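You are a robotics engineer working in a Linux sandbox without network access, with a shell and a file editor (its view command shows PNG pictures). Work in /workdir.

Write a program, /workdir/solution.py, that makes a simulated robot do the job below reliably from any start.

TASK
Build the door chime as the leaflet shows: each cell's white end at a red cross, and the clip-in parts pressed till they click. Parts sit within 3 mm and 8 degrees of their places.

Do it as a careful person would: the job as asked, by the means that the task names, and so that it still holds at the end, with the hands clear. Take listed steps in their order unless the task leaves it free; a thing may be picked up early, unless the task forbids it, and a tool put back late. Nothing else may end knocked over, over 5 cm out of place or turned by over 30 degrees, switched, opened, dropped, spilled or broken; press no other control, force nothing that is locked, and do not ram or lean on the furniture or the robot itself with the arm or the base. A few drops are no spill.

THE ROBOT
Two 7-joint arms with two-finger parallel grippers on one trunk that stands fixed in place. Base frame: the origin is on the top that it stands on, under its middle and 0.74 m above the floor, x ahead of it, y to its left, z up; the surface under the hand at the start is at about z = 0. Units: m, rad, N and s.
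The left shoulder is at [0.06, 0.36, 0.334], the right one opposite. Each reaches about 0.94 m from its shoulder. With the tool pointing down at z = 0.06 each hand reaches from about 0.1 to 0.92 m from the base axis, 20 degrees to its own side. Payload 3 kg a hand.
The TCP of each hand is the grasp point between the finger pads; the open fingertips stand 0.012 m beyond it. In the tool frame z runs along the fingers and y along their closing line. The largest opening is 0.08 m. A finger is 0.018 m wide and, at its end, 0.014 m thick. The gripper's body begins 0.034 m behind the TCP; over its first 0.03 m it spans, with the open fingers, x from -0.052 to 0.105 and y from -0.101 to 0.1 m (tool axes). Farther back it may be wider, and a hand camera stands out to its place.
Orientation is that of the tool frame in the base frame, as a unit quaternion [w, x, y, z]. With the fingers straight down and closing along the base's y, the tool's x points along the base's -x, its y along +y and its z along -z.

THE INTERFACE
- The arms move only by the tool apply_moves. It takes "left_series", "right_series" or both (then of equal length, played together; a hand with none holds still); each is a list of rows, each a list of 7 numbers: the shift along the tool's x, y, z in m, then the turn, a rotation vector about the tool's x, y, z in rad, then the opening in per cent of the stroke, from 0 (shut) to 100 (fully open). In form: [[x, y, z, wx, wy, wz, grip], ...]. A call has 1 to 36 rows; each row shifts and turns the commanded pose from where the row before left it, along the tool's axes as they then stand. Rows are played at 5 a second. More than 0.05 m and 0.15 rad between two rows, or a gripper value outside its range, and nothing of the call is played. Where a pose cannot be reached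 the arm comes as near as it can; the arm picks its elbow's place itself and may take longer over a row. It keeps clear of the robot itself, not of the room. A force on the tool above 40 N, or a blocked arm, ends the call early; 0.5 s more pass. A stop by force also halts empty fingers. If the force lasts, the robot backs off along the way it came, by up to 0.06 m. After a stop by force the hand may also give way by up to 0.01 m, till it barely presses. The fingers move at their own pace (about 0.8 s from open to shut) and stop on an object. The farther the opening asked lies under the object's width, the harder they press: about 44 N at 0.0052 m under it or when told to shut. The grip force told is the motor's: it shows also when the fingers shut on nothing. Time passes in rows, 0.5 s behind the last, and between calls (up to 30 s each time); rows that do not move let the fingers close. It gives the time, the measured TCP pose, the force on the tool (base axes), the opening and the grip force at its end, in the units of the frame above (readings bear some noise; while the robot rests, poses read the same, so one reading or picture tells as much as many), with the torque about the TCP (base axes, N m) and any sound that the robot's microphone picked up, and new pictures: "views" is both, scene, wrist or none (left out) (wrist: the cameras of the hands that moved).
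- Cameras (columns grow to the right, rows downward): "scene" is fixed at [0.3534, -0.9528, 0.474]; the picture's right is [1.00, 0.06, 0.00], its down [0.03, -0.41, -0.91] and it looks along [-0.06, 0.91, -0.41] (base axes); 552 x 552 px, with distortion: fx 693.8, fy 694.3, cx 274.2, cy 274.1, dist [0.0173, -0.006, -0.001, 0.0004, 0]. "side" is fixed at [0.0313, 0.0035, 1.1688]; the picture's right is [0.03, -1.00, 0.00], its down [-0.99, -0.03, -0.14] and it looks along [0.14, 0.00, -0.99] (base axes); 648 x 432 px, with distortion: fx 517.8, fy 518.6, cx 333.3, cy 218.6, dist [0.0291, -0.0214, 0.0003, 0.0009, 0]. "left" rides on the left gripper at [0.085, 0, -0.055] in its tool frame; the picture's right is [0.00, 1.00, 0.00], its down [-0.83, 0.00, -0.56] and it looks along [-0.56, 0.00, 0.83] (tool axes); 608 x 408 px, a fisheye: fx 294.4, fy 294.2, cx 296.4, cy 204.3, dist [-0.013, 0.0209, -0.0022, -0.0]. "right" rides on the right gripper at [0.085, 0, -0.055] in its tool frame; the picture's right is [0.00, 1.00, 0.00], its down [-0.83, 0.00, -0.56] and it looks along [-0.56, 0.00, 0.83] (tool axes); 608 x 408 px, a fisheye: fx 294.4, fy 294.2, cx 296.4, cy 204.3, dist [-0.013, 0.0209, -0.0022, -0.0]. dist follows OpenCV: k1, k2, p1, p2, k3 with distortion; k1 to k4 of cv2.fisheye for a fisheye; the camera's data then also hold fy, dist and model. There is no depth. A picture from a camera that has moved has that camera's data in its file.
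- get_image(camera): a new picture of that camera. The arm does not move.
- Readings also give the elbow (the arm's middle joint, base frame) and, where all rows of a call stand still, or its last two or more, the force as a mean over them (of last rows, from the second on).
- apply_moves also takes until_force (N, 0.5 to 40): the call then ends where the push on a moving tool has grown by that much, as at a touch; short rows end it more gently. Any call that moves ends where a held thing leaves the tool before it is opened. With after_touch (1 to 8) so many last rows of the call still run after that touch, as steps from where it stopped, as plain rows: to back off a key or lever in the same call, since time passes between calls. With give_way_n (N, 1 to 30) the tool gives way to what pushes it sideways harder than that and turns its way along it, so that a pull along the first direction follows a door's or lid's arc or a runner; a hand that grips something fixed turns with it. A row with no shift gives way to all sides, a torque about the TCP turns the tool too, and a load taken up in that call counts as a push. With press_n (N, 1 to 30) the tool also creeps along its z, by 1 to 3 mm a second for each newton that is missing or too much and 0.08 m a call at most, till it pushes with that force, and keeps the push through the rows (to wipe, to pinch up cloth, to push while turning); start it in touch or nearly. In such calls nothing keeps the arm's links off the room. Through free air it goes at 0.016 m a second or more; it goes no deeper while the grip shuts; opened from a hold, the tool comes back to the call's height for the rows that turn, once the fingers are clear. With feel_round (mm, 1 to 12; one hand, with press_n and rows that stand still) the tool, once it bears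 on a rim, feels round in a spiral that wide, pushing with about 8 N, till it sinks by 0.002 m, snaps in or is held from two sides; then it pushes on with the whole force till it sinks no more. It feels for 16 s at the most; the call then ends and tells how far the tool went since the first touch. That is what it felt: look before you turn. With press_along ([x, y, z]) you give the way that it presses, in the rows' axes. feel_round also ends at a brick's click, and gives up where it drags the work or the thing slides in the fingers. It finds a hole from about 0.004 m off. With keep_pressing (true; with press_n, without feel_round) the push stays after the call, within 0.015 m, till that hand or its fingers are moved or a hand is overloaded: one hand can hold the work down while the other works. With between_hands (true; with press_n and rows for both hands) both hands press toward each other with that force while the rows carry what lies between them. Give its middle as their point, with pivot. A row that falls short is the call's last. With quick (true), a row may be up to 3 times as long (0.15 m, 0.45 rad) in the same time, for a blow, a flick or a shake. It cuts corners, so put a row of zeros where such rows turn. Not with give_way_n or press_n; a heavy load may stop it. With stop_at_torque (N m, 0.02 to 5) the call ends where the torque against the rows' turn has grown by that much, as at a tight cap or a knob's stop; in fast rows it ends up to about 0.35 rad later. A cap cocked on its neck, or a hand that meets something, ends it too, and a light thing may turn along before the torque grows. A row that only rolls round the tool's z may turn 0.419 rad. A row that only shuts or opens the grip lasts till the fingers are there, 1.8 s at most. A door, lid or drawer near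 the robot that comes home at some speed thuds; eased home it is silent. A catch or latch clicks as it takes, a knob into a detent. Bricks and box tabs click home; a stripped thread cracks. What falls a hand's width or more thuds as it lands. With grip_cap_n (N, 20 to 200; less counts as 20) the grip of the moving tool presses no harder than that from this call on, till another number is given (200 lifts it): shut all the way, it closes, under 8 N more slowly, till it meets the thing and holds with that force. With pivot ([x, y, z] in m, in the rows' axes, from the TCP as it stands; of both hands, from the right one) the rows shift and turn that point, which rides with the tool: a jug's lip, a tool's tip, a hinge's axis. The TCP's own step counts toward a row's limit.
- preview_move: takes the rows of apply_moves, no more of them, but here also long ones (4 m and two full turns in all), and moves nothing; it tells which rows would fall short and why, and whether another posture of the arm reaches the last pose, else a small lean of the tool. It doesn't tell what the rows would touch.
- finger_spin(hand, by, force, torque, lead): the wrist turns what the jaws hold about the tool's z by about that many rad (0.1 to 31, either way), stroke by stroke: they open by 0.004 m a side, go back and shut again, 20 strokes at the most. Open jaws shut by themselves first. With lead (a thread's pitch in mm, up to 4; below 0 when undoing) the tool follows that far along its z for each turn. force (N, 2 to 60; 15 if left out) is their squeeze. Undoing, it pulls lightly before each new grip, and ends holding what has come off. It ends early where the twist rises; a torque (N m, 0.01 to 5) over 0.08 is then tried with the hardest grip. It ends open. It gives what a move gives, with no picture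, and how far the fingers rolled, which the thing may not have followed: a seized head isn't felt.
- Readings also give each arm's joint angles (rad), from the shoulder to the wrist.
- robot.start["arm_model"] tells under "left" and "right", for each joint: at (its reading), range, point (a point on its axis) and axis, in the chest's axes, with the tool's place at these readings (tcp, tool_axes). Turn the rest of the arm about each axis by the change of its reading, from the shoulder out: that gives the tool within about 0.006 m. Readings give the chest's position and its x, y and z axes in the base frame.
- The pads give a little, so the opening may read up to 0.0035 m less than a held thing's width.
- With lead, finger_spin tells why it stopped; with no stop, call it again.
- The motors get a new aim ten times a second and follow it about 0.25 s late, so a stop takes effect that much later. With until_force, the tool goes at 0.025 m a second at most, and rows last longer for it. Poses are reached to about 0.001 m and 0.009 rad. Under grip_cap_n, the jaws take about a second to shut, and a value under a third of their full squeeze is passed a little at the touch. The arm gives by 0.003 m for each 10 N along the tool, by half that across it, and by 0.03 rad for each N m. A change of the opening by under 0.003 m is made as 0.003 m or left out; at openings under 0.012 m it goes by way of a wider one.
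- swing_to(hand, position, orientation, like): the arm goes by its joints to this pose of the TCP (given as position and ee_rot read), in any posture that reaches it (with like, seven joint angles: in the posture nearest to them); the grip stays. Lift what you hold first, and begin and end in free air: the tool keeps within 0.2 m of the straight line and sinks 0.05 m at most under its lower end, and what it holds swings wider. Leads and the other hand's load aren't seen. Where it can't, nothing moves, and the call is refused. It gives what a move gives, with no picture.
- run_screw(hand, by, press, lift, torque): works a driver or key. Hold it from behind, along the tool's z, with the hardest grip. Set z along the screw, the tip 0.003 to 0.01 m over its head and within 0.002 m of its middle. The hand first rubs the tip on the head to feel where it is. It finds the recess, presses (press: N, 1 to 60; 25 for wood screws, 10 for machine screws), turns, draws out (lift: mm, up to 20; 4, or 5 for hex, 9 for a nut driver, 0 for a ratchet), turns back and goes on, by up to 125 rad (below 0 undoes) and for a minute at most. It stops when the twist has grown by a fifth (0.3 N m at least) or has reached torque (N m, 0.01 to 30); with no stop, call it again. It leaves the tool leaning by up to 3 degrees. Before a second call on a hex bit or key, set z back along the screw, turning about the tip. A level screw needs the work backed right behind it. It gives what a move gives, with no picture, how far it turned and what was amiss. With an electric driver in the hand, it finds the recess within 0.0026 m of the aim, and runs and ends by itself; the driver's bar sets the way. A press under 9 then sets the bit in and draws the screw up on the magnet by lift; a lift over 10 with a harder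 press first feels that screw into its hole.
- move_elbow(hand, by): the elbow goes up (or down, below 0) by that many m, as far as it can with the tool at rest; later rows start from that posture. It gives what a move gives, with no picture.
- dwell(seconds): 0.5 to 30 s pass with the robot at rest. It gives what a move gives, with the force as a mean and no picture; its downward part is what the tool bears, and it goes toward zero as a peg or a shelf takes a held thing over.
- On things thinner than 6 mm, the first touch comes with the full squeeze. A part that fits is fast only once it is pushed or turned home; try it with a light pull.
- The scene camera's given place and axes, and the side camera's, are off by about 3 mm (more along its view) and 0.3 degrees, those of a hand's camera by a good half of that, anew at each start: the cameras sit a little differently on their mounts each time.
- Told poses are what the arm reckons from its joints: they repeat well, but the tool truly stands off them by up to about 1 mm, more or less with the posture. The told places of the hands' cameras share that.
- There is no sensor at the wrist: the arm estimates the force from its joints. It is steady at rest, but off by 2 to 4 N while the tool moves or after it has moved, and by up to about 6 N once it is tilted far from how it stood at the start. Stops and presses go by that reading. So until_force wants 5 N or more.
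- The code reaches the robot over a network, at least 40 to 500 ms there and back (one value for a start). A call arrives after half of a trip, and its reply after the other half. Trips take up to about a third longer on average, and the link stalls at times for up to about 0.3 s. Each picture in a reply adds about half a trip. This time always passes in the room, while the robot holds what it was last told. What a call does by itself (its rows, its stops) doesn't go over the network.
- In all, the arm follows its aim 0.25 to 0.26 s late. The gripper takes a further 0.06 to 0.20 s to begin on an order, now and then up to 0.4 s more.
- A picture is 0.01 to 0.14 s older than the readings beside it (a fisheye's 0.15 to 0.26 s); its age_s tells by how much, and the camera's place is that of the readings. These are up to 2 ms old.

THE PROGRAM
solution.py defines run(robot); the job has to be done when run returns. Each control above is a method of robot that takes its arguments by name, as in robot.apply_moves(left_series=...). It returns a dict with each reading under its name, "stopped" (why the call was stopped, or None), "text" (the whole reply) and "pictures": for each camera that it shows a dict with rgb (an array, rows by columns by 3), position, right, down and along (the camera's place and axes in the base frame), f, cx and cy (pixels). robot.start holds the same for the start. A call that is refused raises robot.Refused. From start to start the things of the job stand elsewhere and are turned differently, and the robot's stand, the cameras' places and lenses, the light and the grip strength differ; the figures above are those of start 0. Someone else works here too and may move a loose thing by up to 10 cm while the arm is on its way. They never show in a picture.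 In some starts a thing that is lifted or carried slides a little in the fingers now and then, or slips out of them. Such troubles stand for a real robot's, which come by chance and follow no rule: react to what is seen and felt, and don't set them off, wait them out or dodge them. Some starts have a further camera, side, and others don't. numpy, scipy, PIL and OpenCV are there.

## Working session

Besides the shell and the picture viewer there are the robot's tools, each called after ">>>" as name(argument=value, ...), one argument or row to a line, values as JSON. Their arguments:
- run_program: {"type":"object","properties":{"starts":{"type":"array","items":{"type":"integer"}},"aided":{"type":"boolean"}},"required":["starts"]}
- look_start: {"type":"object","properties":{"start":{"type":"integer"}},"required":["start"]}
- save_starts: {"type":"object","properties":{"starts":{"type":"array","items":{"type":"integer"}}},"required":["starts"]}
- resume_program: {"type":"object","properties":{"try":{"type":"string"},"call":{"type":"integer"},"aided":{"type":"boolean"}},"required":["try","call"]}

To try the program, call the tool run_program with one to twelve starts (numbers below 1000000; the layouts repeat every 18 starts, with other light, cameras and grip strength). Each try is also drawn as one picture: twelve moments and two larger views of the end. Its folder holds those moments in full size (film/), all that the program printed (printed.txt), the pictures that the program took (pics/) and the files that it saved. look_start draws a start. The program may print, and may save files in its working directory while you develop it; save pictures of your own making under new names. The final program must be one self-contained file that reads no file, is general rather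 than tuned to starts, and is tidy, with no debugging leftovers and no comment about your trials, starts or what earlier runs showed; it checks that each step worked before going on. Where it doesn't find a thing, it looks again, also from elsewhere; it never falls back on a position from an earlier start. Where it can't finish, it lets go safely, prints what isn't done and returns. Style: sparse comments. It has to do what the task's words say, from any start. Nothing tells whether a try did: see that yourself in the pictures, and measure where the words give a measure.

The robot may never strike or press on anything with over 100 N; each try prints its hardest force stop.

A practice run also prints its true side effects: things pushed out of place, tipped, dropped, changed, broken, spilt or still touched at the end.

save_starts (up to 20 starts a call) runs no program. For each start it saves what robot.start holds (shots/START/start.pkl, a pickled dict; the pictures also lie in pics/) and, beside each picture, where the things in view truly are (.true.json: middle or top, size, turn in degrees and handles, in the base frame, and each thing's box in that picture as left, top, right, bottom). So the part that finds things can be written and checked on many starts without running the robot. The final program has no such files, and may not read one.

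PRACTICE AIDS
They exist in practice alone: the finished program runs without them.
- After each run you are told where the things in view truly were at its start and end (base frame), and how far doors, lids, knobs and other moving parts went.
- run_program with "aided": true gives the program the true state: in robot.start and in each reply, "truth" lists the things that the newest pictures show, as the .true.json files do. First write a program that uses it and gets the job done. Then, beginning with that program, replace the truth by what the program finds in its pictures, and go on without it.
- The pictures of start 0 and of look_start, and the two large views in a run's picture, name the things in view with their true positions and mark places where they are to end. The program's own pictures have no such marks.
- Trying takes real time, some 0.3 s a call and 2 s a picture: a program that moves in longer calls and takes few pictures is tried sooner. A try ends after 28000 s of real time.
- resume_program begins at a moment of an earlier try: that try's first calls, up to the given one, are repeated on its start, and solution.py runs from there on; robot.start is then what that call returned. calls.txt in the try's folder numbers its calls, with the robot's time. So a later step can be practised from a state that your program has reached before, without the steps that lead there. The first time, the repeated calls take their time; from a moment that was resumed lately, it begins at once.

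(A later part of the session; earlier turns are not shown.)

```bash
cd /workdir && ls && wc -l src/*.py && cat build.sh && cat src/c_xchart.py
```

```text
__pycache__
ba.py
build.sh
bundle.py
cal.py
dev.py
e1.py
ed.py
exp
fake.py
fake0.py
fb.py
fb2.py
fb3.py
fk.sh
gt.py
ho.py
kin0.py
l2.sh
lg.sh
lib0.py
m_parts.py
m_plate.py
m_plate2.py
m_plate3.py
mksub.py
mktruth.py
nw.py
pd.py
picks.py
pics
plan_test.py
plate_fit.pkl
plate_fit3.pkl
pt.py
runs
shots
show.py
show2.py
solution.py
src
src_bak1
src_bak2
src_bak3
src_bak4
src_bak5
src_bak6
src_bak7
src_bak8
start0
t1.py
t2.py
t3.py
t4.py
t5.py
t6.py
truth.py
v
vis.py
x.py
   133 src/a_geom.py
   124 src/b_models.py
   239 src/c_view.py
   117 src/c_wfind.py
   193 src/c_xchart.py
    86 src/d_arm.py
   119 src/e_room.py
   290 src/f_move.py
   110 src/g_grips.py
   199 src/h_bench.py
    91 src/i_plan.py
   545 src/j_work.py
  2246 total
#!/bin/bash
# build.sh [extra files]: joins the sources (and an experiment) into solution.py
cat src/*.py "$@" > solution.py; python -m py_compile solution.py && wc -l solution.py


# ---------------------------------------------------------------- the table from above

# The mix of red, green and blue in which a bar's top edge stands out from wood.
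GLINTS = {SHORT_BAR: (-0.47, 0, 1), LONG_BAR: (-0.1, 1.4, -1.5)}
# The same for its broad face, in log colour.
SHEENS = {SHORT_BAR: (-1, 0, 1), LONG_BAR: (-2, 3.8, -1)}


def gather(views, images, points, scene=()):
    """What each view's image has at a grid of points, and whether the view shows them."""
    values, shown = [], []
    for view, image in zip(views, images):
        near = np.linalg.norm(points - view.pose[:3, 3], axis=-1) < 0.72
        pixels = np.full(near.shape + (2,), -9, np.float32)
        pixels[near] = view.project(points[near])
        values.append(cv2.remap(image.astype(np.float32), pixels, None, cv2.INTER_LINEAR))
        shown.append(cv2.remap(view.expected(list(scene)), pixels, None, cv2.INTER_NEAREST) != UNKNOWN)
    return np.array(values), np.array(shown)


def averaged(values, shown):
    return (np.sum(values * shown, 0) / np.maximum(shown.sum(0), 1)).astype(np.float32)


def bare(views, points, scene=()):
    """Whether some view sees the table's wood at the points, and whether any view shows them."""
    wood, shown = gather(views, [view.wood for view in views], points, scene)
    return np.any((wood > 0.5) & shown, 0), shown.any(0)


class Chart:
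    """A square in the x-y plane of a pose, in cells of that size."""

    def __init__(self, pose, half, cell):
        self.pose, self.cell, self.middle = pose, cell, round(half / cell)
        cells = np.indices(2 * [2 * self.middle + 1]).transpose(1, 2, 0)
        self.offsets, self.points = (cells - self.middle) * cell, self.places(cells)

    def places(self, cells, yaw=0.0):
        return apply(self.pose, (cells - self.middle) * self.cell @ yawed(yaw).T[:2])

    def morph(self, mask, operation, width):
        disc = cv2.getStructuringElement(cv2.MORPH_ELLIPSE, 2 * [round(width / self.cell / 2) * 2 + 1])
        return cv2.morphologyEx(mask.astype(np.uint8), operation, disc) > 0

    def over(self, values, x, y):
        """For each cell, the mean over a rectangle (mm) beside it."""
        spans = np.array([x, y]) * MM / self.cell
        size = np.round(np.ptp(spans, axis=1) / 2 - 0.01).astype(int) * 2 + 1
        return np.roll(cv2.blur(values, size[::-1].tolist(), borderType=cv2.BORDER_CONSTANT), -np.round(spans.mean(1)).astype(int), (0, 1))

    def search(self, layers, score, yaws):
        """The best score of a pattern in the layers, and the pose at which it gets it."""
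        found = []
        for yaw in np.radians(yaws):
            turn = cv2.getRotationMatrix2D((self.middle, self.middle), -yaw / DEG, 1)
            scores = score(*(cv2.warpAffine(layer.astype(np.float32), turn, layer.shape) for layer in layers))
            cell = np.array(np.unravel_index(scores.argmax(), scores.shape))
            found.append((scores.max(), frame(self.places(cell, yaw), self.pose[:3, :3] @ yawed(yaw))))
        return max(found, key=lambda option: option[0])


def table_chart(height=0.0):
    return Chart(frame((0.35, 0, height)), 0.9, 2 * MM)


def find_plate(views):
    """Finds the mat's green border, then the plate on it; its pockets tell which way round it lies."""
    chart = table_chart()

    def border(mat):
        return sum(chart.over(mat, about(140), about(6, 99 * side)) + chart.over(mat, about(10, 131 * side), about(105)) for side in (1, -1))
    green = averaged(*gather(views, [view.paints == MAT for view in views], chart.points))
    score, pose = chart.search([green], border, np.arange(0, 180, 3))
    views = sorted(views, key=lambda view: np.linalg.norm(view.pose[:3, 3] - pose[:3, 3]))[:4]
    fits = [fit(views, PLATE, pose @ frame(PLATE_TOP * EZ, yawed(turn)), [], ON_TABLE, (8, 4, 2)) for turn in (0, np.pi)]
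    pose, quality = max(fits, key=lambda option: option[1])
    return pose if score > 1.4 and quality > 0.35 else None


def find_moved_plate(view, pose):
    """The pose near the given one at which the plate's outline holds the most white, with the least white round it."""
    chart = Chart(pose, 0.28, 2 * MM)

    def outline(white):
        return 1.6 * chart.over(white, about(120), about(92)) - chart.over(white, about(134), about(103))
    return chart.search([averaged(*gather([view], [view.paints == WHITE], chart.points))], outline, np.arange(-60, 61, 3))[1]


def find_leaflet(views):
    """Finds the leaflet's foot: a wide patch without wood that is pale along its front."""
    chart = table_chart()
    wood, _ = bare(views, chart.points)
    pale = averaged(*gather(views, [view.paints == WHITE for view in views], chart.points))

    def foot(wood, pale):
        sides = sum(chart.over(wood, about(9, 219 * side), (1, 30)) - chart.over(wood, about(9, 201 * side), (1, 30)) for side in (1, -1))
        return chart.over(pale - wood, about(209), (1, 15)) + chart.over(wood, about(209), (-15, -1)) + sides / 4
    score, pose = chart.search([wood, pale], foot, np.arange(-120, -60))
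    return pose if score > 1.3 else None


def find_clutter(chart, strange):
    """A box around each patch of strange cells, somewhat higher than it is wide."""
    boxes = []
    count, labels = cv2.connectedComponents(chart.morph(strange, cv2.MORPH_OPEN, 0.016).astype(np.uint8))
    for label in range(1, count):
        middle, size, angle = cv2.minAreaRect(chart.points[labels == label][:, :2].astype(np.float32))
        half = np.array(size) / 2 + 4 * MM
        boxes.append(Boxes.around([((*-half, 0), (*half, min(3 * half.min(), 0.15)))], frame((*middle, 0), yawed(angle * DEG))))
    return boxes


def under_top(kind):
    """A bar's pose in the frame of its upper edge."""
    return frame(-2 * kind.centre)


def find_line(views, images, kind, chart, yaws, scene, allowed, pattern):
    """The best score of a pattern along a bar's length, and where that is. pattern(values, along) scores each cell."""
    def scores(values, known):
        clear = chart.over(known, about(1), about(4 + 3 * chart.cell / MM)) > 0.99
        return pattern(values, lambda rise: chart.over((np.tanh(np.maximum(rise, 0)) - 0.25) * clear, about(kind.body[0] / MM), about(0.5)) / 0.75)
    values, shown = gather(views, images, chart.points, scene)
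    inside = np.linalg.norm(chart.offsets, axis=-1) < (chart.middle - 2) * chart.cell
    return chart.search([averaged(values, shown), shown.any(0) & allowed & inside], scores, yaws)


def find_top(views, kind, chart, yaws, scene, allowed):
    """Finds the upper edge of a standing bar in the chart's plane."""
    def ridge(glint, along):
        beside = np.maximum(*(chart.over(glint, about(0.5), about(1, (3 + 3 * chart.cell / MM) * side)) for side in (1, -1)))
        return along((chart.over(glint, about(0.5), about(1)) - beside) / 20)
    return find_line(views, [view.image @ GLINTS[kind] for view in views], kind, chart, yaws, scene, allowed, ridge)


def find_face(view, kind, chart, yaws, scene, allowed, side=0):
    """Finds the broad face of a bar in the chart's plane, or its border on one side."""
    def borders(sheen, along):
        band = 1 + 2.5 * chart.cell / MM
        fall = (chart.over(sheen, about(0.5), (-band, 0)) - chart.over(sheen, about(0.5), (0, band))) / 0.16
        if side:
            return along(side * fall)
        upper, lower, halves = along(fall), along(-fall), range(round(0.005 / chart.cell), round(0.017 / chart.cell))
        return np.max([np.minimum(np.roll(upper, -half, 1), np.roll(lower, half + odd, 1)) for half in halves for odd in (0, 1)], 0)
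    sheen = np.clip(np.log((np.maximum(view.image, 0) + 14) / (SHADES[WOOD, 0] + 14)) @ SHEENS[kind], -0.15, 0.7)
    sheen[cv2.dilate(np.uint8(view.paints == MAT), np.ones((3, 3), np.uint8)) > 0] = 0
    return find_line([view], [sheen], kind, chart, yaws, scene, allowed, borders)


def crossed(views, lines):
    """The ends of a line from what the views make of it: where their planes of sight cross."""
    origins, lines = np.array([view.pose[:3, 3] for view in views]), np.array(lines)
    normals = unit(np.cross(lines[:, :3, 0], lines[:, :3, 3] - origins))
    if np.linalg.norm(np.cross(normals, normals[0]), axis=1).max() < 0.3:
        return None
    ends = lines[:, :3, 3].mean(0) + np.outer((-0.08, 0.08), lines[:, :3, 0].mean(0))
    return ends + (np.sum(normals * origins, 1) - ends @ normals.T) @ normals @ np.linalg.inv(normals.T @ normals + 0.003 * np.eye(3))


def spot_bar(view, kind, near, scene, allowed):
    """The score and the rough place and heading of what looks most like a bar that lies near a place."""
    chart, yaws = Chart(frame((*near[:2], 0.02)), 0.22, 1.5 * MM), np.arange(0, 180, 2)
    options = find_top([view], kind, chart, yaws, scene, allowed(chart.points)), find_face(view, kind, chart, yaws, scene, allowed(chart.points))
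    return max(options, key=lambda option: option[0])


def measure_bar(views, kind, middle, scene, lying):
    """Measures a bar, from about that frame at its middle, by its face or by its upper edge; gives the score and its pose."""
    for turn, step, reach in ((12, 1, 0.045), (2, 0.25, 0.02)):
        chart, yaws = Chart(middle, 0.135, 0.6 * MM), np.arange(-turn, turn + 0.1, step)
        near, edges, scores = np.abs(chart.offsets[..., 1]) < reach + 0.012 * lying, [], []
        for side in (1, -1) if lying else (0,):
            found = [(view, *(find_face(view, kind, chart, yaws, scene, near, side) if lying else find_top([view], kind, chart, yaws, scene, near)))
                     for view in views]
            found = [option for option in found if option[1] > 0.25]
            edges.append(crossed([view for view, _, _ in found], [line for _, _, line in found]) if found else None)
            scores += [score for _, score, _ in found]
        if any(edge is None for edge in edges):
            return 0.0, None
        ends = np.mean(edges, 0)
        along = unit(ends[1] - ends[0])
        level = unit(np.cross(EZ, along))
        middle = frame(ends.mean(0), np.c_[along, level, np.cross(along, level)])
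    if not lying:
        return np.mean(scores), middle @ under_top(kind)
    across = (edges[0] - edges[1]).mean(0)
    across -= along * (across @ along)
    upward = unit(across) * np.copysign(1, across[2])
    pose = frame(middle[:3, 3] - 1.5 * MM * EZ, np.c_[along, np.cross(upward, along), upward]) @ frame(-kind.centre)
    return np.mean(scores) * (0.02 < np.linalg.norm(across) < 0.032), pose
```

```bash
cd /workdir && cat src/h_bench.py
```

```text
# ---------------------------------------------------------------- what is where

class Part:
    """A loose part. checked: seen from close by; sigma: how its pose may vary; jammed: it stands too high in its seat.

    in_hand: its pose in the holding tool's frame; shown: that pose as the hand's camera last had it."""

    def __init__(self, kind, pose, sigma=ON_TABLE):
        self.kind, self.pose, self.sigma = kind, pose, sigma
        self.checked, self.jammed, self.setbacks = False, False, 0
        self.in_hand = self.shown = None

    @property
    def centre(self):
        return apply(self.pose, self.kind.centre)

    @property
    def on_edge(self):
        """Whether it is a bar that stands upright, as in its rack."""
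        return self.kind in BARS and self.pose[2, 2] > 0.8

    def headroom(self, tool):
        """How far a tool has to rise from that pose for its fingers to be clear of the part."""
        return max(RISE, apply(self.pose, self.kind.shape.corners)[:, 2].max() + 0.03 - tool[2, 3])

    def distance(self, place):
        return bulk_box(self.kind.shape, self.pose).distances(place[None]).min()


def bulk_box(shape, pose, margin=0.0):
    return Boxes.around([(shape.corners.min(0), shape.corners.max(0))], pose, margin)


def leaflet_boxes(pose):
    """The leaflet's sloping front, its back, and the wall behind the table; before it is found, wherever these may be."""
    if pose is None:
        return Boxes.around([((0.42, -2, 0), (1.5, 2, 0.27)), ((0.69, -2, 0), (1.5, 2, 2))])
    slope = pose @ frame(axes=rot(np.arctan2(265, 145) * EX))
    return (Boxes.around([((-0.21, 0, -0.05), (0.21, 0.302, 0))], slope)
            + Boxes.around([((-0.21, 0.06, 0), (0.21, 0.195, 0.1)), ((-0.21, 0.1, 0), (0.21, 0.195, 0.17))], pose)
            + Boxes.around([((0.11, -2, 0), (0.5, 2, 2))], frame(apply(pose, (0, 0.0965, 0)))))


def holder_boxes(part):
    """The tray under a cell, or the rack under a bar."""
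    if part.kind is CELL:
        return Boxes.around([((-0.045, -0.02, -TRAY_FLOOR), (0.045, 0.02, 0.006))], part.pose)
    return Boxes.around([((x - 0.009, -0.027, -RACK_FLOOR), (x + 0.009, 0.027, 0.009)) for x in (0.05, -0.05)], part.pose)


class Bench:
    """All that is known about the things on the table."""

    def __init__(self, robot):
        self.arms = [Arm(robot, side) for side in ("left", "right")]
        self.plate = self.leaflet = self.free = self.last_aim = None
        self.last_seen, self.refuted = {}, []
        self.loose, self.seated, self.holders = [], [], []
        self.clutter = [Boxes.around([((0.1, -2, 0), (1.5, 2, 0.06))])]

    def built(self):
        return [] if self.plate is None else [(PLATE, self.plate)] + [(kind.shape, self.plate @ seat) for kind, seat in self.seated]

    def scene(self, without=None):
        """The (shape, pose) of each known thing."""
        things = self.built() + [(part.kind.shape, part.pose) for part in self.loose if part is not without]
        things += [(arm.held.kind.shape, arm.pose @ arm.held.in_hand) for arm in self.arms if arm.held and arm.held is not without]
        return things + ([] if self.leaflet is None else [(LEAFLET, self.leaflet)])

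    def room(self, arm, without=None, planning=False):
        detail = bulk = sum(self.holders + self.clutter, Boxes.around([]))
        other = self.other(arm)
        things = [(shape, pose, 0.0) for shape, pose in self.built()]
        things += [(other.held.kind.shape, other.pose @ other.held.in_hand, 3 * MM)] if other.held else []
        things += [(part.kind.shape, part.pose, (1 if part.checked else 3) * MM) for part in self.loose if part is not without]
        for shape, pose, margin in things:
            detail, bulk = detail + Boxes.around(shape.bounds, pose, margin), bulk + bulk_box(shape, pose, margin)
        return Room(arm.chain, detail, bulk, leaflet_boxes(self.leaflet), other.chain.links(other.parking if planning else other.angles), planning)

    def other(self, arm):
        return self.arms[1 - self.arms.index(arm)]

    def arms_for(self, place):
        """The arms, the one that works more easily at that place first."""
        return sorted(self.arms, key=lambda arm: arm.strain(place) + 0.08 * arm.parked())

    def spots(self, room, near):
        """Free places on the table at which to put a part down: the handiest first, then two that suit both arms."""
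        clearance = room.bulk.distances(self.free + 0.02 * EZ).min(1)
        least, most = np.sort([arm.strain(self.free) for arm in self.arms], 0)
        cramped = np.maximum(0.2 - TRUNK.distances(self.free + 0.02 * EZ).min(1), 0) - np.minimum(clearance, 0.13)
        spots = []
        for count, costs in ((6, least + 0.4 * np.linalg.norm(self.free - near, axis=1)), (8, most)):
            for index in np.argsort(costs + 3 * cramped):
                if clearance[index] > 0.06 and len(spots) < count and all(np.linalg.norm(self.free[index] - spot) > 0.12 for spot in spots):
                    spots.append(self.free[index])
        return spots

    def missing(self):
        """The kinds of which fewer parts are known than the chime has."""
        known = [part.kind for part in self.loose + [arm.held for arm in self.arms if arm.held]] + [kind for kind, _ in self.seated]
        return [kind for kind, count in KIT.items() if known.count(kind) < count]

    def clearances(self, places, parts=()):
        """How far places on the table are from the robot, the leaflet, the plate and those parts; 0 if out of reach."""
        boxes = TRUNK + leaflet_boxes(self.leaflet) + bulk_box(PLATE, self.plate)
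        boxes = sum([bulk_box(part.kind.shape, part.pose) for part in parts], boxes)
        near = (np.linalg.norm(places - self.plate[:3, 3], axis=-1) < 0.8) & (places[..., 0] > 0.03)
        clearances = np.zeros(near.shape)
        for box in range(len(boxes.centres)):
            distances = boxes[[box]].distances(places[near] * [1, 1, 0] + 0.01 * EZ)[:, 0]
            clearances[near] = np.minimum(clearances[near], distances) if box else distances
        return clearances

    def chart_table(self, views):
        """Finds the parts, what holds them, the other things that stand about, and the free places."""
        self.clutter = []
        self.notice_bars(views)
        self.notice(views)
        self.holders = [holder_boxes(part) for part in self.loose if part.kind is CELL or part.on_edge]
        chart = table_chart()
        wood, shown = bare(views, chart.points, [(LEAFLET, self.leaflet)])
        self.clutter = find_clutter(chart, shown & ~wood & (self.clearances(chart.points, self.loose) > 0.015))
        free = chart.morph(chart.morph(wood, cv2.MORPH_CLOSE, 0.024), cv2.MORPH_ERODE, 0.1)
        free &= (np.linalg.norm(chart.points - self.plate[:3, 3], axis=-1) < 0.62) & (chart.points[..., 0] > 0.1)
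        self.free = chart.points[::10, ::10][free[::10, ::10]]

    def misleads(self, place):
        """Whether a closer look has twice found nothing there."""
        return sum(np.linalg.norm(place - other) < 0.03 for other in self.refuted) > 1

    def notice_bars(self, views):
        """Adds the bars that the views show standing in their rack."""
        for kind in BARS:
            chart = table_chart(RACK_FLOOR + 2 * kind.body[2])
            allowed = (self.clearances(chart.points, self.loose) > 0.02) & (np.linalg.norm(chart.points - self.plate[:3, 3], axis=-1) < 0.65)
            score, top = find_bar(views, kind, chart, np.arange(0, 180, 1.5), [(LEAFLET, self.leaflet)], allowed)
            if score > 0.35:
                self.loose.append(Part(kind, top @ under_top(kind)))

    def notice_fallen_bar(self, view, kind, near):
        found = find_fallen_bar([view], kind, near, self.scene())
        if found and not self.misleads(apply(found[0], kind.centre)):
            self.loose.append(Part(kind, found[0], ASKEW))

    def gone(self, view, part):
        points = apply(part.pose, part.kind.centre + part.kind.body * (np.indices((5, 5, 5)).reshape(3, -1).T - 2) / 3)
        sights, pixels = points - view.pose[:3, 3], view.project(points)
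        depth, behind, _ = view.render(unit(sights), self.scene(part))
        seen = view.covers(pixels) & (behind != UNKNOWN) & (depth > np.linalg.norm(sights, axis=1))
        columns, rows = np.round(pixels[seen]).astype(int).T
        own = np.isin(view.paints[rows, columns], part.kind.shape.paint)
        return seen.mean() > 0.7 and np.linalg.norm(sights[0]) < 0.45 and own.mean() < 0.04

    def on_plate(self, place):
        return bulk_box(PLATE, self.plate).distances(place[None] * [1, 1, 0] + MM * EZ).min() == 0

    def supports(self, kind, place):
        """The heights at which a part may lie there, each with how level it then lies."""
        foot = place[None] * [1, 1, 0]
        if self.on_plate(place):
            return [(floor, ASKEW) for floor in (2 * MM, PLATE_TOP + 3 * MM, PLATE_TOP + 15 * MM, PLATE_TOP + 30 * MM)]
        in_tray = kind is CELL and (not self.holders or any(holder.distances(foot).min() == 0 for holder in self.holders))
        return [(TRAY_FLOOR * in_tray, ON_TABLE), (4 * MM, ASKEW)]

    def recognise(self, views, paint, place, without=None):
        """The sighting of a part of that paint which explains the views best, or None."""
        sightings = []
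        for kind in [kind for kind in KIT if kind.paint == paint]:
            for floor, sigma in self.supports(kind, place):
                if not any(sighting.kind is kind and sighting.quality > 0.7 for sighting in sightings):
                    sighting = identify(views, kind, place, self.scene(without), floor, sigma, without and without.pose)
                    sightings += [sighting] if sighting and sighting.good() else []
        return max(sightings, key=lambda sighting: sighting.worth, default=None)

    def notice(self, views, anything=False):
        """Forgets the parts that the views show to be gone, and adds those that they show anew: the missing ones, or any."""
        def wanted():
            return [kind for kind in KIT if kind not in BARS and (anything or kind in self.missing())]
        self.loose = [part for part in self.loose if part.kind in BARS or not any(self.gone(view, part) for view in views)]
        hints, tried = [], []
        for view in views if wanted() else []:
            expected = view.expected(self.scene())
            for kind in wanted():
                fallen = [np.unique(kind.shape.paint)] * (kind in self.last_seen)
                hints += [(distance, place, kind.paint, view) for paints in [[kind.paint], *fallen] for distance, place in blobs(view, kind, paints, expected)]
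        for distance, place, paint, view in sorted(hints, key=lambda hint: (hint[2] == GREY, hint[0])):
            taken = [TRUNK] + [bulk_box(part.kind.shape, part.pose, 7 * MM) for part in self.loose if paint in (part.kind.paint, GREY)]
            taken += self.clutter if distance > 0.25 else []
            if (paint not in [kind.paint for kind in wanted()] or np.linalg.norm(place - self.plate[:3, 3]) > 0.7 or self.misleads(place)
                    or any(boxes.distances(place[None]).min() < 5 * MM for boxes in taken)
                    or any(seen is view and np.linalg.norm(place - other) < 0.01 for other, seen in tried)):
                continue
            tried.append((place, view))
            sighting = self.recognise([view], paint, place)
            if sighting and (paint in [kind.paint for kind in self.missing()] or (sighting.sigma is ON_TABLE and sighting.quality > 0.7)):
                self.loose.append(Part(sighting.kind, sighting.pose, sighting.sigma))
```

```bash
cd /workdir && cat src/j_work.py
```

```text
# ---------------------------------------------------------------- looking about

CLOSE = ((0.16, 0), (0.21, 0), (0.2, 25), (0.2, -20), (0.22, 50), (0.28, 0), (0.3, 30), (0.3, 55), (0.3, -20), (0.42, 20))
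WIDE = ((0.3, 25), (0.3, 0), (0.3, 55), (0.42, 20), (0.45, 0), (0.4, -10))
ACROSS = (((0.22, 0), (0.28, 0), (0.24, -20)), ((0.22, 50), (0.3, 55), (0.24, 35)))
OVERVIEW = ((0.57, 0.47, 0.46, 10), (0.28, 0.47, 0.41, 34), (0.28, 0.15, 0.41, 34), (0.57, 0.15, 0.46, 10))
NEARLY_STILL = (3 * MM, 3 * MM, 0.5 * MM, FIXED, FIXED, 0.02)


def aimed(point, distance, lean, yaw):
    """The tool's pose at which its camera looks at a point from that distance."""
    axes = yawed(yaw, rot(lean * DEG * EY) @ DOWN)
    return frame(point - axes @ (CAMERA[:3, 3] + distance * CAMERA[:3, 2]), axes)


def heading(tool):
    return np.arctan2(-tool[0, 1], tool[1, 1])


def levelled(kind, pose, like):
    """The pose, lying as flat and as high as the other one."""
    up = up_axis(like)
    axes = Rotation.align_vectors([like[:3, :3] @ up], [pose[:3, :3] @ up])[0].as_matrix() @ pose[:3, :3]
    return frame(np.r_[apply(pose, kind.centre)[:2], apply(like, kind.centre)[2]] - axes @ kind.centre, axes)


class Scout(Bench):
    """Takes the cameras about and keeps the bench up to date."""

    def park(self, arm):
        if not arm.parked():
            arm.swing_clear(self.room(arm), [arm.parking])

    def allows(self, arm, tool):
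        """Whether the robot would let the tool go to a pose close to its body, and above it."""
        self.park(self.other(arm))
        return all("no clear posture" not in arm.preview([shifted(tool, height * EZ)]) for height in (0, RISE))

    def go(self, arm, goal, rise=0.0):
        self.park(self.other(arm))
        return arm.travel(self.room(arm), goal, rise)

    def look(self, point, stances=CLOSE, unlike=(), arms=None, facing=None):
        """A view of a point from one of the stances (distance, lean), from another side than the given views.

        facing: the heading along which, or against which, the camera had best look."""
        def outlooks():
            hand = hand_boxes(0.08)
            for (distance, lean), arm in itertools.product(stances, arms or self.arms_for(point)):
                room, away = self.room(arm, planning=True), point - arm.chain.base[:3, 3]
                handy = np.arctan2(away[1], away[0]) if arm.parked() else heading(arm.pose)
                handy = handy if facing is None else facing + np.pi * round((handy - facing) / np.pi)
                for turn in np.radians([0, 30, -30, 60, -60, 90, -90, 135, -135, 180]):
                    tool = aimed(point, distance, lean, handy + turn)
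                    fresh = all(gap(tool, view.tool)[1] > 1.0 for view in unlike)
                    fresh &= len(unlike) != 1 or abs(np.sin(heading(tool) - heading(unlike[0].tool))) > 0.6
                    if fresh and room.tool_gaps(tool[None], hand)[0] > 0.02 and entries(room, tool, 0.0, hand, easy=True):
                        yield arm, tool
                        break
        for arm, tool in itertools.islice(outlooks(), 3):
            with contextlib.suppress(Trouble):
                arm.opening = 0.08
                return self.go(arm, tool)
        raise Trouble("no camera can be brought there")

    def overview(self, arm, shift):
        """Views of this arm's half of the table from high up."""
        views, side = [], np.sign(arm.chain.base[1, 3])
        for x, y, distance, lean in OVERVIEW:
            with contextlib.suppress(Trouble):
                views.append(self.go(arm, aimed(np.array([x, side * y, 0]) + shift, distance, lean, 0)))
        return views

    def survey(self):
        for arm in self.arms:
            arm.draw_back()
        taken = {arm: [] for arm in self.arms[::-1]}
        for shift in ((0, 0, 0), (-0.04, 0.12, 0), (-0.04, -0.12, 0)):
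            for arm in taken:
                taken[arm] += self.overview(arm, shift)
            views = sum(taken.values(), [])
            self.plate, self.leaflet = (find_plate(views), find_leaflet(views)) if views else (None, None)
            if self.plate is not None and self.leaflet is not None:
                break
        else:
            raise Trouble("the back plate or the leaflet is not to be seen")
        for arm in self.arms:
            self.tune(arm)
            for view in taken[arm]:
                view.mount = arm.mount
        leaflet = find_leaflet(views)
        self.leaflet = self.leaflet if leaflet is None else leaflet
        self.chart_table(views)

    def tune(self, arm):
        """Finds how the camera really sits on this hand."""
        views = []
        for _ in range(3):
            with contextlib.suppress(Trouble):
                views.append(self.look(self.plate[:3, 3], ((0.2, 0), (0.24, 15), (0.28, 0), (0.3, 30)), views, [arm]))
        if len(views) > 1:
            arm.mount, self.plate = calibrate(views, self.plate, self.scene()[1:])

    def follow_plate(self, view, far=False):
        """The plate lies loose on its mat, so it is measured anew, with the parts that sit in it."""
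        riders = [(kind.shape, seat) for kind, seat in self.seated if kind not in BARS]
        others = self.scene()[1 + len(riders):]
        for attempt in range(2 + far):
            pose = self.plate if attempt < 2 else find_moved_plate(view, self.plate)
            sigma, reaches = (ON_TABLE, (24, 12, 6, 3, 2)) if attempt else (NEARLY_STILL, (5, 3, 2))
            for _ in range(4):
                last, (pose, quality) = pose, fit([view], PLATE, pose, others, sigma, reaches, riders=riders)
                if gap(last, pose)[0] < MM:
                    break
            note('plate', step_between(self.plate, pose), quality)
            if quality > 0.4:
                self.plate = frame((*pose[:2, 3], PLATE_TOP), yawed(np.arctan2(pose[1, 0], pose[0, 0])))
                return
        raise Trouble("the back plate is not where it was")

    def look_again(self, place):
        """Takes in what has changed round a place where something went wrong."""
        view = self.look(place * [1, 1, 0], WIDE)
        if np.linalg.norm((place - self.plate[:3, 3])[:2]) < 0.13:
            self.follow_plate(view, far=True)
        self.notice([view], anything=True)

    def search(self, kind, near):
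        """Looks for a part: round where it was last seen, then at unknown small things, then all over the table."""
        ring = [near + 0.13 * np.array([np.cos(angle), np.sin(angle), 0]) for angle in YAWS[::4]]
        looks = [(near, WIDE), (near, CLOSE)] + [(place, WIDE) for place in ring]
        looks += [(boxes.centres[0] * [1, 1, 0], CLOSE) for boxes in self.clutter if boxes.halves.max() < 0.06 and self.clearances(boxes.centres)[0] > 0]
        looks += [(self.plate[:3, 3] + (x, y, 0), WIDE) for y in (0, 0.28, 0.52, -0.28, -0.52) for x in (-0.13, 0.08, 0.3)]
        views = []
        for place, stances in looks:
            with contextlib.suppress(Trouble):
                views.append(self.look(place, stances, views[-1:] if stances is CLOSE else ()))
                self.notice(views[-1:])
                if kind in BARS:
                    self.notice_fallen_bar(views[-1], kind, place)
            if kind not in self.missing():
                return
        raise Trouble(f"no {kind.name} is to be seen")

    def locate(self, view, part):
        """Measures a part that lies about where it was seen last; tells whether it is there."""
        kind = part.kind
        if part.on_edge:
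            chart = Chart(part.pose @ inverse(under_top(kind)), 0.125, 0.25 * MM)
            quality, top = find_bar([view], kind, chart, np.arange(-3, 3.1, 0.25), self.scene(part), np.abs(chart.offsets[..., 1]) < 0.016)
            pose, found = top @ under_top(kind), quality > 0.3
        else:
            pose, quality = fit([view], kind.shape, part.pose, self.scene(part), part.sigma, (8, 4, 2))
            found = quality > 0.5
        note('locate', step_between(part.pose, pose), quality)
        if found:
            part.pose = pose
        return found

    def inspect_bar(self, part):
        """Measures a bar: in one view if it stands as it stood, else in two views across it. Tells whether it is there."""
        if part.on_edge and part.sigma is ON_TABLE and self.locate(self.look(part.centre, CLOSE[2:]), part):
            return True
        facing = np.arctan2(part.pose[0, 0], -part.pose[1, 0])
        views = [self.look(part.centre, stances + CLOSE, facing=facing) for stances in ACROSS]
        found = find_fallen_bar(views, part.kind, part.centre, self.scene(part))
        if found:
            part.pose, part.sigma = found
        return found is not None

    def inspect(self, part):
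        """Makes sure how a part lies, or forgets it."""
        views, place, seen = [], part.centre, False
        if part.kind in BARS:
            part.checked = part.checked or self.inspect_bar(part)
        while len(views) < 3 and not part.checked and part in self.loose and part.kind not in BARS:
            views.append(self.look(place, CLOSE, views))
            self.notice(views[-1:])
            sighting = self.recognise(views, part.kind.paint, place, part) if part in self.loose else None
            note('inspect', part.kind.name, sighting and (sighting.kind.name, up_axis(sighting.pose), sighting.quality, sighting.match, sighting.lead, sighting.sigma is ASKEW))
            if sighting:
                part.kind, part.pose, part.sigma, seen = sighting.kind, sighting.pose, sighting.sigma, True
                part.checked, place = sighting.lead > 0.04 and len(views) > (sighting.sigma is ASKEW), part.centre
            part.checked |= seen and len(views) == 3 and part in self.loose
        if part.checked:
            self.clutter = [boxes for boxes in self.clutter if boxes.distances(part.centre[None]).min() > 0]
        else:
            self.loose = [other for other in self.loose if other is not part]
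            self.last_seen[part.kind] = place
            self.refuted.append(place)
            raise Trouble(f"the {part.kind.name} is not where it was")


# ---------------------------------------------------------------- the work

IN_FINGERS = (2 * MM, 0.5 * MM, FIXED, FIXED, FIXED, 0.004)
PUSHES = (15, 26, 37, 40)
NEARLY_HOME, ON_RIM = 2.5 * MM, 4.5 * MM
RETRIES = np.array([(0, 0, 0), (0, 0, 0), (0, -0.7, 0), (0, 0.7, 0), (0, -1.3, 0), (0, 1.3, 0), (-1.4, 0, 0), (1.4, 0, 0)]) * MM


class Builder(Scout):
    """Picks, puts and presses."""

    def pick(self, arm, part, grip, exactly=False):
        arm.opening, planned = grip.opening, part.pose
        self.last_aim = (arm, planned @ grip.pose)
        view = self.go(arm, planned @ grip.pose, part.headroom(planned @ grip.pose))
        part.checked = False
        if not self.locate(view, part) or np.dot(gap(planned, part.pose), (1, 0.04)) > 8 * MM:
            raise Trouble(f"the {part.kind.name} is not where it was")
        goal = part.pose @ grip.pose
        arm.lower(goal)
        note('at part', step_between(goal, arm.pose))
        if gap(arm.pose, goal)[0] > 2.5 * MM:
            raise Trouble(f"the fingers met something on their way to the {part.kind.name}")
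        arm.opening = 0.0
        view = arm.glide([arm.pose], look=exactly and part.kind not in BARS)
        note('width', arm.width - grip.width)
        widest = grip.width + 2 * MM if self.on_plate(part.centre) else grip.span + 1.5 * MM
        if not max(grip.width - 4 * MM, 0.5 * MM) < arm.width < widest:
            arm.rise(part.headroom(arm.pose), grip.opening)
            raise Trouble(f"the fingers did not get the {part.kind.name}")
        self.loose.remove(part)
        arm.held, part.jammed = part, False
        hold = inverse(part.pose) @ arm.pose
        part.in_hand = part.shown = inverse(squared(part.kind, hold, grip.across) if arm.width < grip.width + 2 * MM else hold)
        if view:
            self.check_hold(part, view, 2 * MM)
        if arm.play(line(arm.pose, shifted(arm.pose, RISE * EZ), 0.03, ease=True))["stopped"]:
            if self.still_holds(arm):
                arm.lower(goal)
                self.let_go(arm, grip.opening)
            raise Trouble(f"the {part.kind.name} did not come along")

    def check_hold(self, part, view, play):
        """Makes sure that the held part shows between the pads where it showed last."""
        pose, quality = fit([view], part.kind.shape, view.tool @ part.in_hand, self.scene(part), IN_FINGERS, (8, 4, 2), view.tool[:3, :3])
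        last, part.shown = part.shown, inverse(view.tool) @ pose
        note('hold', step_between(last, part.shown), quality)
        if quality < 0.45 - 0.1 * part.setbacks or gap(last, part.shown)[0] > play + 0.5 * MM * part.setbacks:
            raise Trouble(f"the {part.kind.name} has slid in the fingers")

    def let_go(self, arm, opening, look=False):
        part, arm.held = arm.held, None
        part.pose = arm.pose @ part.in_hand
        self.loose.append(part)
        return arm.rise(part.headroom(arm.pose), opening, look)

    def carry(self, arm, pose):
        """Brings the held part over a pose, and gives the view there."""
        self.last_aim = (arm, pose @ inverse(arm.held.in_hand))
        return self.go(arm, self.last_aim[1], RISE)

    def put(self, arm, pose, opening):
        part = arm.held
        self.carry(arm, pose)
        goal = pose @ inverse(part.in_hand)
        arm.lower(goal)
        note('put', step_between(goal, arm.pose))
        as_planned = arm.pose[2, 3] - goal[2, 3] < 3 * MM
        if arm.pose[2, 3] - goal[2, 3] > 12 * MM or (part.on_edge and not as_planned):
            raise Trouble(f"the {part.kind.name} met something on its way down")
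        self.let_go(arm, opening)
        part.pose, part.sigma, part.checked = levelled(part.kind, part.pose, pose), ON_TABLE, as_planned

    def hand_over(self, part, place):
        """One hand lifts a fallen bar by its edges, and the other takes it by its faces; gives the move that is left."""
        planner, kind = Planner(self, part), part.kind
        options = [(move, grip) for move in planner.seatings(place) for grip in edge_grips(kind, part.pose)
                   if planner.reaches(self.other(move.arm), part.pose @ grip.pose, grip.opening, 0.5 * MM)]
        if not options:
            raise Trouble(f"no hand gets at the fallen {kind.name}")
        move, grip = options[(part.setbacks - 1) % len(options)]
        giver, taker = self.other(move.arm), move.arm
        side = np.sign(giver.chain.base[1, 3])
        self.pick(giver, part, grip)
        self.go(giver, frame((0.36, 0, 0.28), rot(-side * 50 * DEG * EX) @ DOWN))
        hold = frame((0.035, 0, kind.centre[2] - kind.seat_height))
        tool = giver.pose @ frame(apply(part.in_hand, kind.centre), np.c_[-EX, side * EZ, side * EY]) @ hold
        taker.opening = 0.03
        taker.travel(self.room(taker), tool @ frame(-0.08 * EZ))
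        taker.play(line(taker.pose, tool, 0.005), until_force=10)
        note('taker', step_between(tool, taker.pose))
        if gap(taker.pose, tool)[0] < 2.5 * MM:
            taker.opening = 0.0
            taker.play([taker.pose])
        note('taker', taker.width, giver.width)
        if not 0.5 * MM < taker.width < 5 * MM:
            taker.leave(0.03)
            raise Trouble(f"the {kind.name} did not pass from hand to hand")
        giver.held, taker.held = None, part
        part.in_hand, part.sigma = inverse(frame(kind.centre, move.grip.pose[:3, :3]) @ hold), ASKEW
        giver.leave(0.05)
        return move

    def push(self, arm, kind, home, forces, limit):
        """Pushes down ever harder till the part clicks, is down, or proves to stand higher than the limit.

        home: the tool's pose once all is in. Tells how far above that the tool is."""
        arm.clicked = False
        for force in forces:
            depth = force / 2500
            arm.lower(shifted(home, -depth * EZ), force, depth + 7 * MM if force < PUSHES[-1] else 0.0)
            height = arm.pose[2, 3] - home[2, 3]
            note('push', force, step_between(home, arm.pose), arm.clicked)
            if arm.clicked or not (-3 if kind.clips else 1.2) * MM < height < limit:
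                break
        return 0.0 if arm.clicked else height

    def insert(self, arm, move):
        """Takes the held part down into its seat; tells how far above home it is then."""
        part, kind = arm.held, arm.held.kind
        view = self.carry(arm, shifted(move.pose, kind.let_go * EZ))
        for offset in RETRIES:
            if kind not in BARS:
                self.check_hold(part, view, MM)
            self.follow_plate(view)
            home = self.plate @ move.seat @ inverse(part.in_hand) @ frame(offset)
            if kind.let_go:
                arm.lower(shifted(home, kind.let_go * EZ), 7, 6 * MM)
                note('bar down', step_between(home, arm.pose))
                height = arm.pose[2, 3] - home[2, 3]
            else:
                height = self.push(arm, kind, home, PUSHES[:1 if move.seat[2, 2] < 0.999 else 3], NEARLY_HOME)
            if height < max(ON_RIM, kind.let_go + 3 * MM):
                return height
            view = arm.rise(0.02, look=True)
        raise Trouble(f"the {kind.name} does not go into its place")

    def reach_in(self, tools):
        """Brings shut fingers over one of the tool poses, which are in the plate's frame; gives the arm, and that pose in the room."""
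        hand = hand_boxes(0.0)
        for arm in self.arms_for(self.plate[:3, 3]):
            room = self.room(arm, planning=True)
            for tool in sorted(tools, key=lambda tool: gap(arm.pose, self.plate @ tool)[1]):
                near = shifted(self.plate @ tool, 3 * MM * EZ)
                if room.tool_gaps(near[None], hand)[0] > 0.5 * MM and entries(room, near, 0.03, hand):
                    arm.opening = 0.0
                    self.follow_plate(self.go(arm, near, 0.03))
                    return arm, self.plate @ tool
        raise Trouble("no hand gets at the part in the plate")

    def press(self, kind, spot):
        """Presses on a part's top with shut fingers; tells how far above home it is then."""
        arm, tool = self.reach_in([spot @ frame((kind.top + FINGERTIP) * EZ, yawed(yaw, DOWN)) for yaw in YAWS[::3]])
        height = self.push(arm, kind, tool, PUSHES[:3 + kind.clips], ON_RIM + MM * kind.clips)
        arm.rise(0.03)
        return height

    def nudge(self, kind, seat, side):
        """Pushes one end of a bar, which lies on its stop, back to where it belongs."""
        beyond = (side * (kind.body[0] + 0.024), 0, kind.top - 5 * MM + FINGERTIP)
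        arm, tool = self.reach_in([seat @ frame(beyond, yawed(yaw, DOWN)) for yaw in (0, np.pi)])
        arm.lower(tool)
        start = arm.pose
        arm.play(line(start, shifted(tool, -0.0147 * side * (self.plate @ seat)[:3, 0]), 0.002), until_force=7)
        note('nudge', side, step_between(tool, start), step_between(tool, arm.pose))
        arm.glide(line(arm.pose, start))
        arm.rise(0.03)

    def press_home(self, kind, seat):
        """Presses a part, or a bar at both mounts; tells how far from home it is at worst."""
        if kind not in BARS:
            return self.press(kind, seat)
        for _ in range(3):
            heights = {side: self.press(kind, seat @ frame(side * 0.047 * EX)) for side in (1, -1)}
            if max(heights.values()) < NEARLY_HOME:
                break
            self.nudge(kind, seat, max(heights, key=heights.get))
        return max(heights.values(), key=abs)

    def settle(self, part, place, home=False):
        """Counts a part that stands in its seat as fitted, once it is pressed home."""
        seat = min((place @ twin for twin in part.kind.twins), key=lambda seat: gap(self.plate @ seat, part.pose)[1])
        self.loose.remove(part)
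        self.seated.append((part.kind, seat))
        height = 0.0
        try:
            height = 0.0 if home else self.press_home(part.kind, seat)
            if abs(height) > NEARLY_HOME:
                raise Trouble(f"the {part.kind.name} is not home")
        except Trouble:
            self.seated.pop()
            self.loose.append(part)
            part.pose, part.sigma = self.plate @ seat, ASKEW
            part.checked = part.kind in BARS and height > -NEARLY_HOME and part.setbacks < 3
            part.jammed = height > NEARLY_HOME and not part.checked
            raise

    def in_seat(self, part, place):
        pose, play = self.plate @ place, (15 if part.kind in BARS else 3) * MM
        offset = (part.centre - apply(pose, part.kind.centre)) * [1, 1, 0.5]
        return np.linalg.norm(offset) < play and turn_between(part.kind, pose, part.pose) < 8 * DEG

    def set_down(self, arm):
        """Puts what the hand holds on the table; if that can't be done well, as gently as it can."""
        part, opening = arm.held, min(arm.width + 0.012, 0.08)
        now = arm.pose @ part.in_hand
        places = Planner(self, part).puts(arm, arm.pose, inverse(part.in_hand), opening, up_axis(now))
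        back = [part.pose @ frame(aside * MM * EY) for aside in ((0, 1.5, -1.5, 3, -3) if part.on_edge else (0,))]
        for pose in itertools.chain(back * (part.sigma is ON_TABLE), itertools.islice(places, 0, 30, 12)):
            with contextlib.suppress(Trouble):
                return self.put(arm, pose, opening)
            if not self.still_holds(arm):
                return None
            arm.back_off(self.room(arm), EZ, RISE)
        spot = self.spots(self.room(arm), now[:3, 3])[0]
        with contextlib.suppress(Trouble):
            low = arm.boxes()[1].carried(arm.pose[None]).lowest().min()
            self.go(arm, shifted(arm.pose, (spot - now[:3, 3]) * [1, 1, 0] + (3 * MM - low) * EZ), RISE)
        arm.lower(shifted(arm.pose, -arm.boxes()[1].carried(arm.pose[None]).lowest().min() * EZ))
        return self.let_go(arm, opening)

    def still_holds(self, arm):
        if arm.held and arm.width < (0.1 if arm.held.kind in BARS else 5) * MM:
            self.last_seen[arm.held.kind], arm.held = arm.pose[:3, 3] * [1, 1, 0], None
        return arm.held is not None

    def free_hands(self):
        """After a trouble: gets each hand off whatever it touches, and empties it."""
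        for arm in self.arms:
            if not arm.parked() or arm.held:
                arm.play([arm.pose])
                self.still_holds(arm)
                if arm.pose[2, 3] < 0.09:
                    arm.rise(RISE)
                if self.still_holds(arm):
                    part = arm.held
                    self.set_down(arm)
                    part.checked = False

    def make_room(self, part, place):
        """Takes another part that lies close to that place out of the way."""
        for other in sorted(self.loose, key=lambda other: other.distance(place)):
            if other is not part and other.kind not in BARS and other.distance(place) < 0.1:
                self.inspect(other)
                planner = Planner(self, other)
                planner.spots = [spot for spot in planner.spots if np.linalg.norm(spot - place) > 0.16]
                move = planner.aside()
                if move:
                    self.pick(move.arm, other, move.grip)
                    return self.put(move.arm, move.pose, move.grip.opening)
        part.checked = False
        raise Trouble(f"no way to bring the {part.kind.name} to its place")

    def choose(self, kind, place):
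        """The handiest part of that kind, or one that may have been taken for another; failing that, it searches."""
        def candidates():
            return [part for part in self.loose if part.kind is kind or (part.kind.paint == kind.paint and not part.checked)]
        if not candidates() or (kind in self.missing() and kind in self.last_seen):
            try:
                self.search(kind, self.last_seen.setdefault(kind, self.plate[:3, 3]))
            finally:
                del self.last_seen[kind]
        return min(candidates(), key=lambda part: (
            part.kind is not kind, not self.in_seat(part, place), part.setbacks // 3, not part.checked,
            min(arm.strain(part.centre) + 0.3 * arm.parked() for arm in self.arms)))

    def plan(self, part, place, shunned):
        """The part's next move; where there is none, room is made for one."""
        for avoided, easy in [(shunned, True), (shunned, False), ((), False)][:2 + bool(shunned)]:
            planner = Planner(self, part, avoided, easy)
            move = planner.toward(place)
            if move:
                return move
        return self.make_room(part, part.centre if planner.last_moves else (self.plate @ place)[:3, 3])

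    def advance(self, kind, place, shunned):
        """Makes one move toward a step of the leaflet; tells whether the step is done."""
        part = self.choose(kind, place)
        part.setbacks += 1
        self.inspect(part)
        if part.kind is not kind:
            return False
        if self.in_seat(part, place) and not part.jammed:
            self.settle(part, place)
            return True
        beside = [other.kind for other in self.loose if other.distance(part.centre) < (0.04 if part.on_edge else 0.07)]
        if kind is LONG_BAR and SHORT_BAR in beside and part.setbacks % 2:
            self.install(*STEPS[-1])  # The leaflet leaves the order of the bars free.
            return False
        if kind in BARS and not part.on_edge:
            move = self.hand_over(part, place)
        else:
            move = self.plan(part, place, shunned)
            if move is None:
                return False
            note('move', kind.name, move.arm.side, part.centre, up_axis(part.pose), '->', move.pose[:3, 3], up_axis(move.pose), move.seat is not None)
            self.pick(move.arm, part, move.grip, exactly=move.seat is not None)
        if move.seat is None:
            self.put(move.arm, move.pose, move.grip.opening)
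        else:
            height = self.insert(move.arm, move)
            view = self.let_go(move.arm, move.grip.width + 4 * MM, look=kind is CELL)
            if view and not (self.locate(view, part) and self.in_seat(part, place)):
                raise Trouble("the cell does not lie as it should")
            self.settle(part, place, move.arm.clicked if kind.clips else abs(height) < 1.2 * MM)
        part.setbacks -= 1
        return move.seat is not None

    def install(self, kind, place):
        shunned, troubles, self.refuted = [], 0, []
        for _ in range(40):
            self.last_aim = None
            try:
                if self.advance(kind, place, shunned):
                    return
            except Trouble as trouble:
                print(f"{trouble}; trying again")
                troubles += 1
                if troubles > 14:
                    raise
                aim = self.last_aim
                shunned += [aim] if aim else []
                with contextlib.suppress(Trouble):
                    self.free_hands()
                    if aim and kind not in self.missing():
                        self.look_again(aim[1][:3, 3])
        raise Trouble(f"the {kind.name} does not get to its place")

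    def steps_left(self):
        return [(kind, place) for kind, place in STEPS if all(gap(place, seat)[0] > MM for _, seat in self.seated)]

    def withdraw(self):
        with contextlib.suppress(Trouble):
            self.free_hands()
        for arm in self.arms:
            with contextlib.suppress(Trouble):
                self.park(arm)


def run(robot):
    builder = Builder(robot)
    try:
        builder.survey()
        while builder.steps_left():
            builder.install(*builder.steps_left()[0])
        print("The door chime is built.")
    except Trouble as trouble:
        left = ", ".join(kind.name for kind, _ in builder.steps_left())
        print(f"Stopped, as {trouble}. Not fitted: {left}.")
    builder.withdraw()
```

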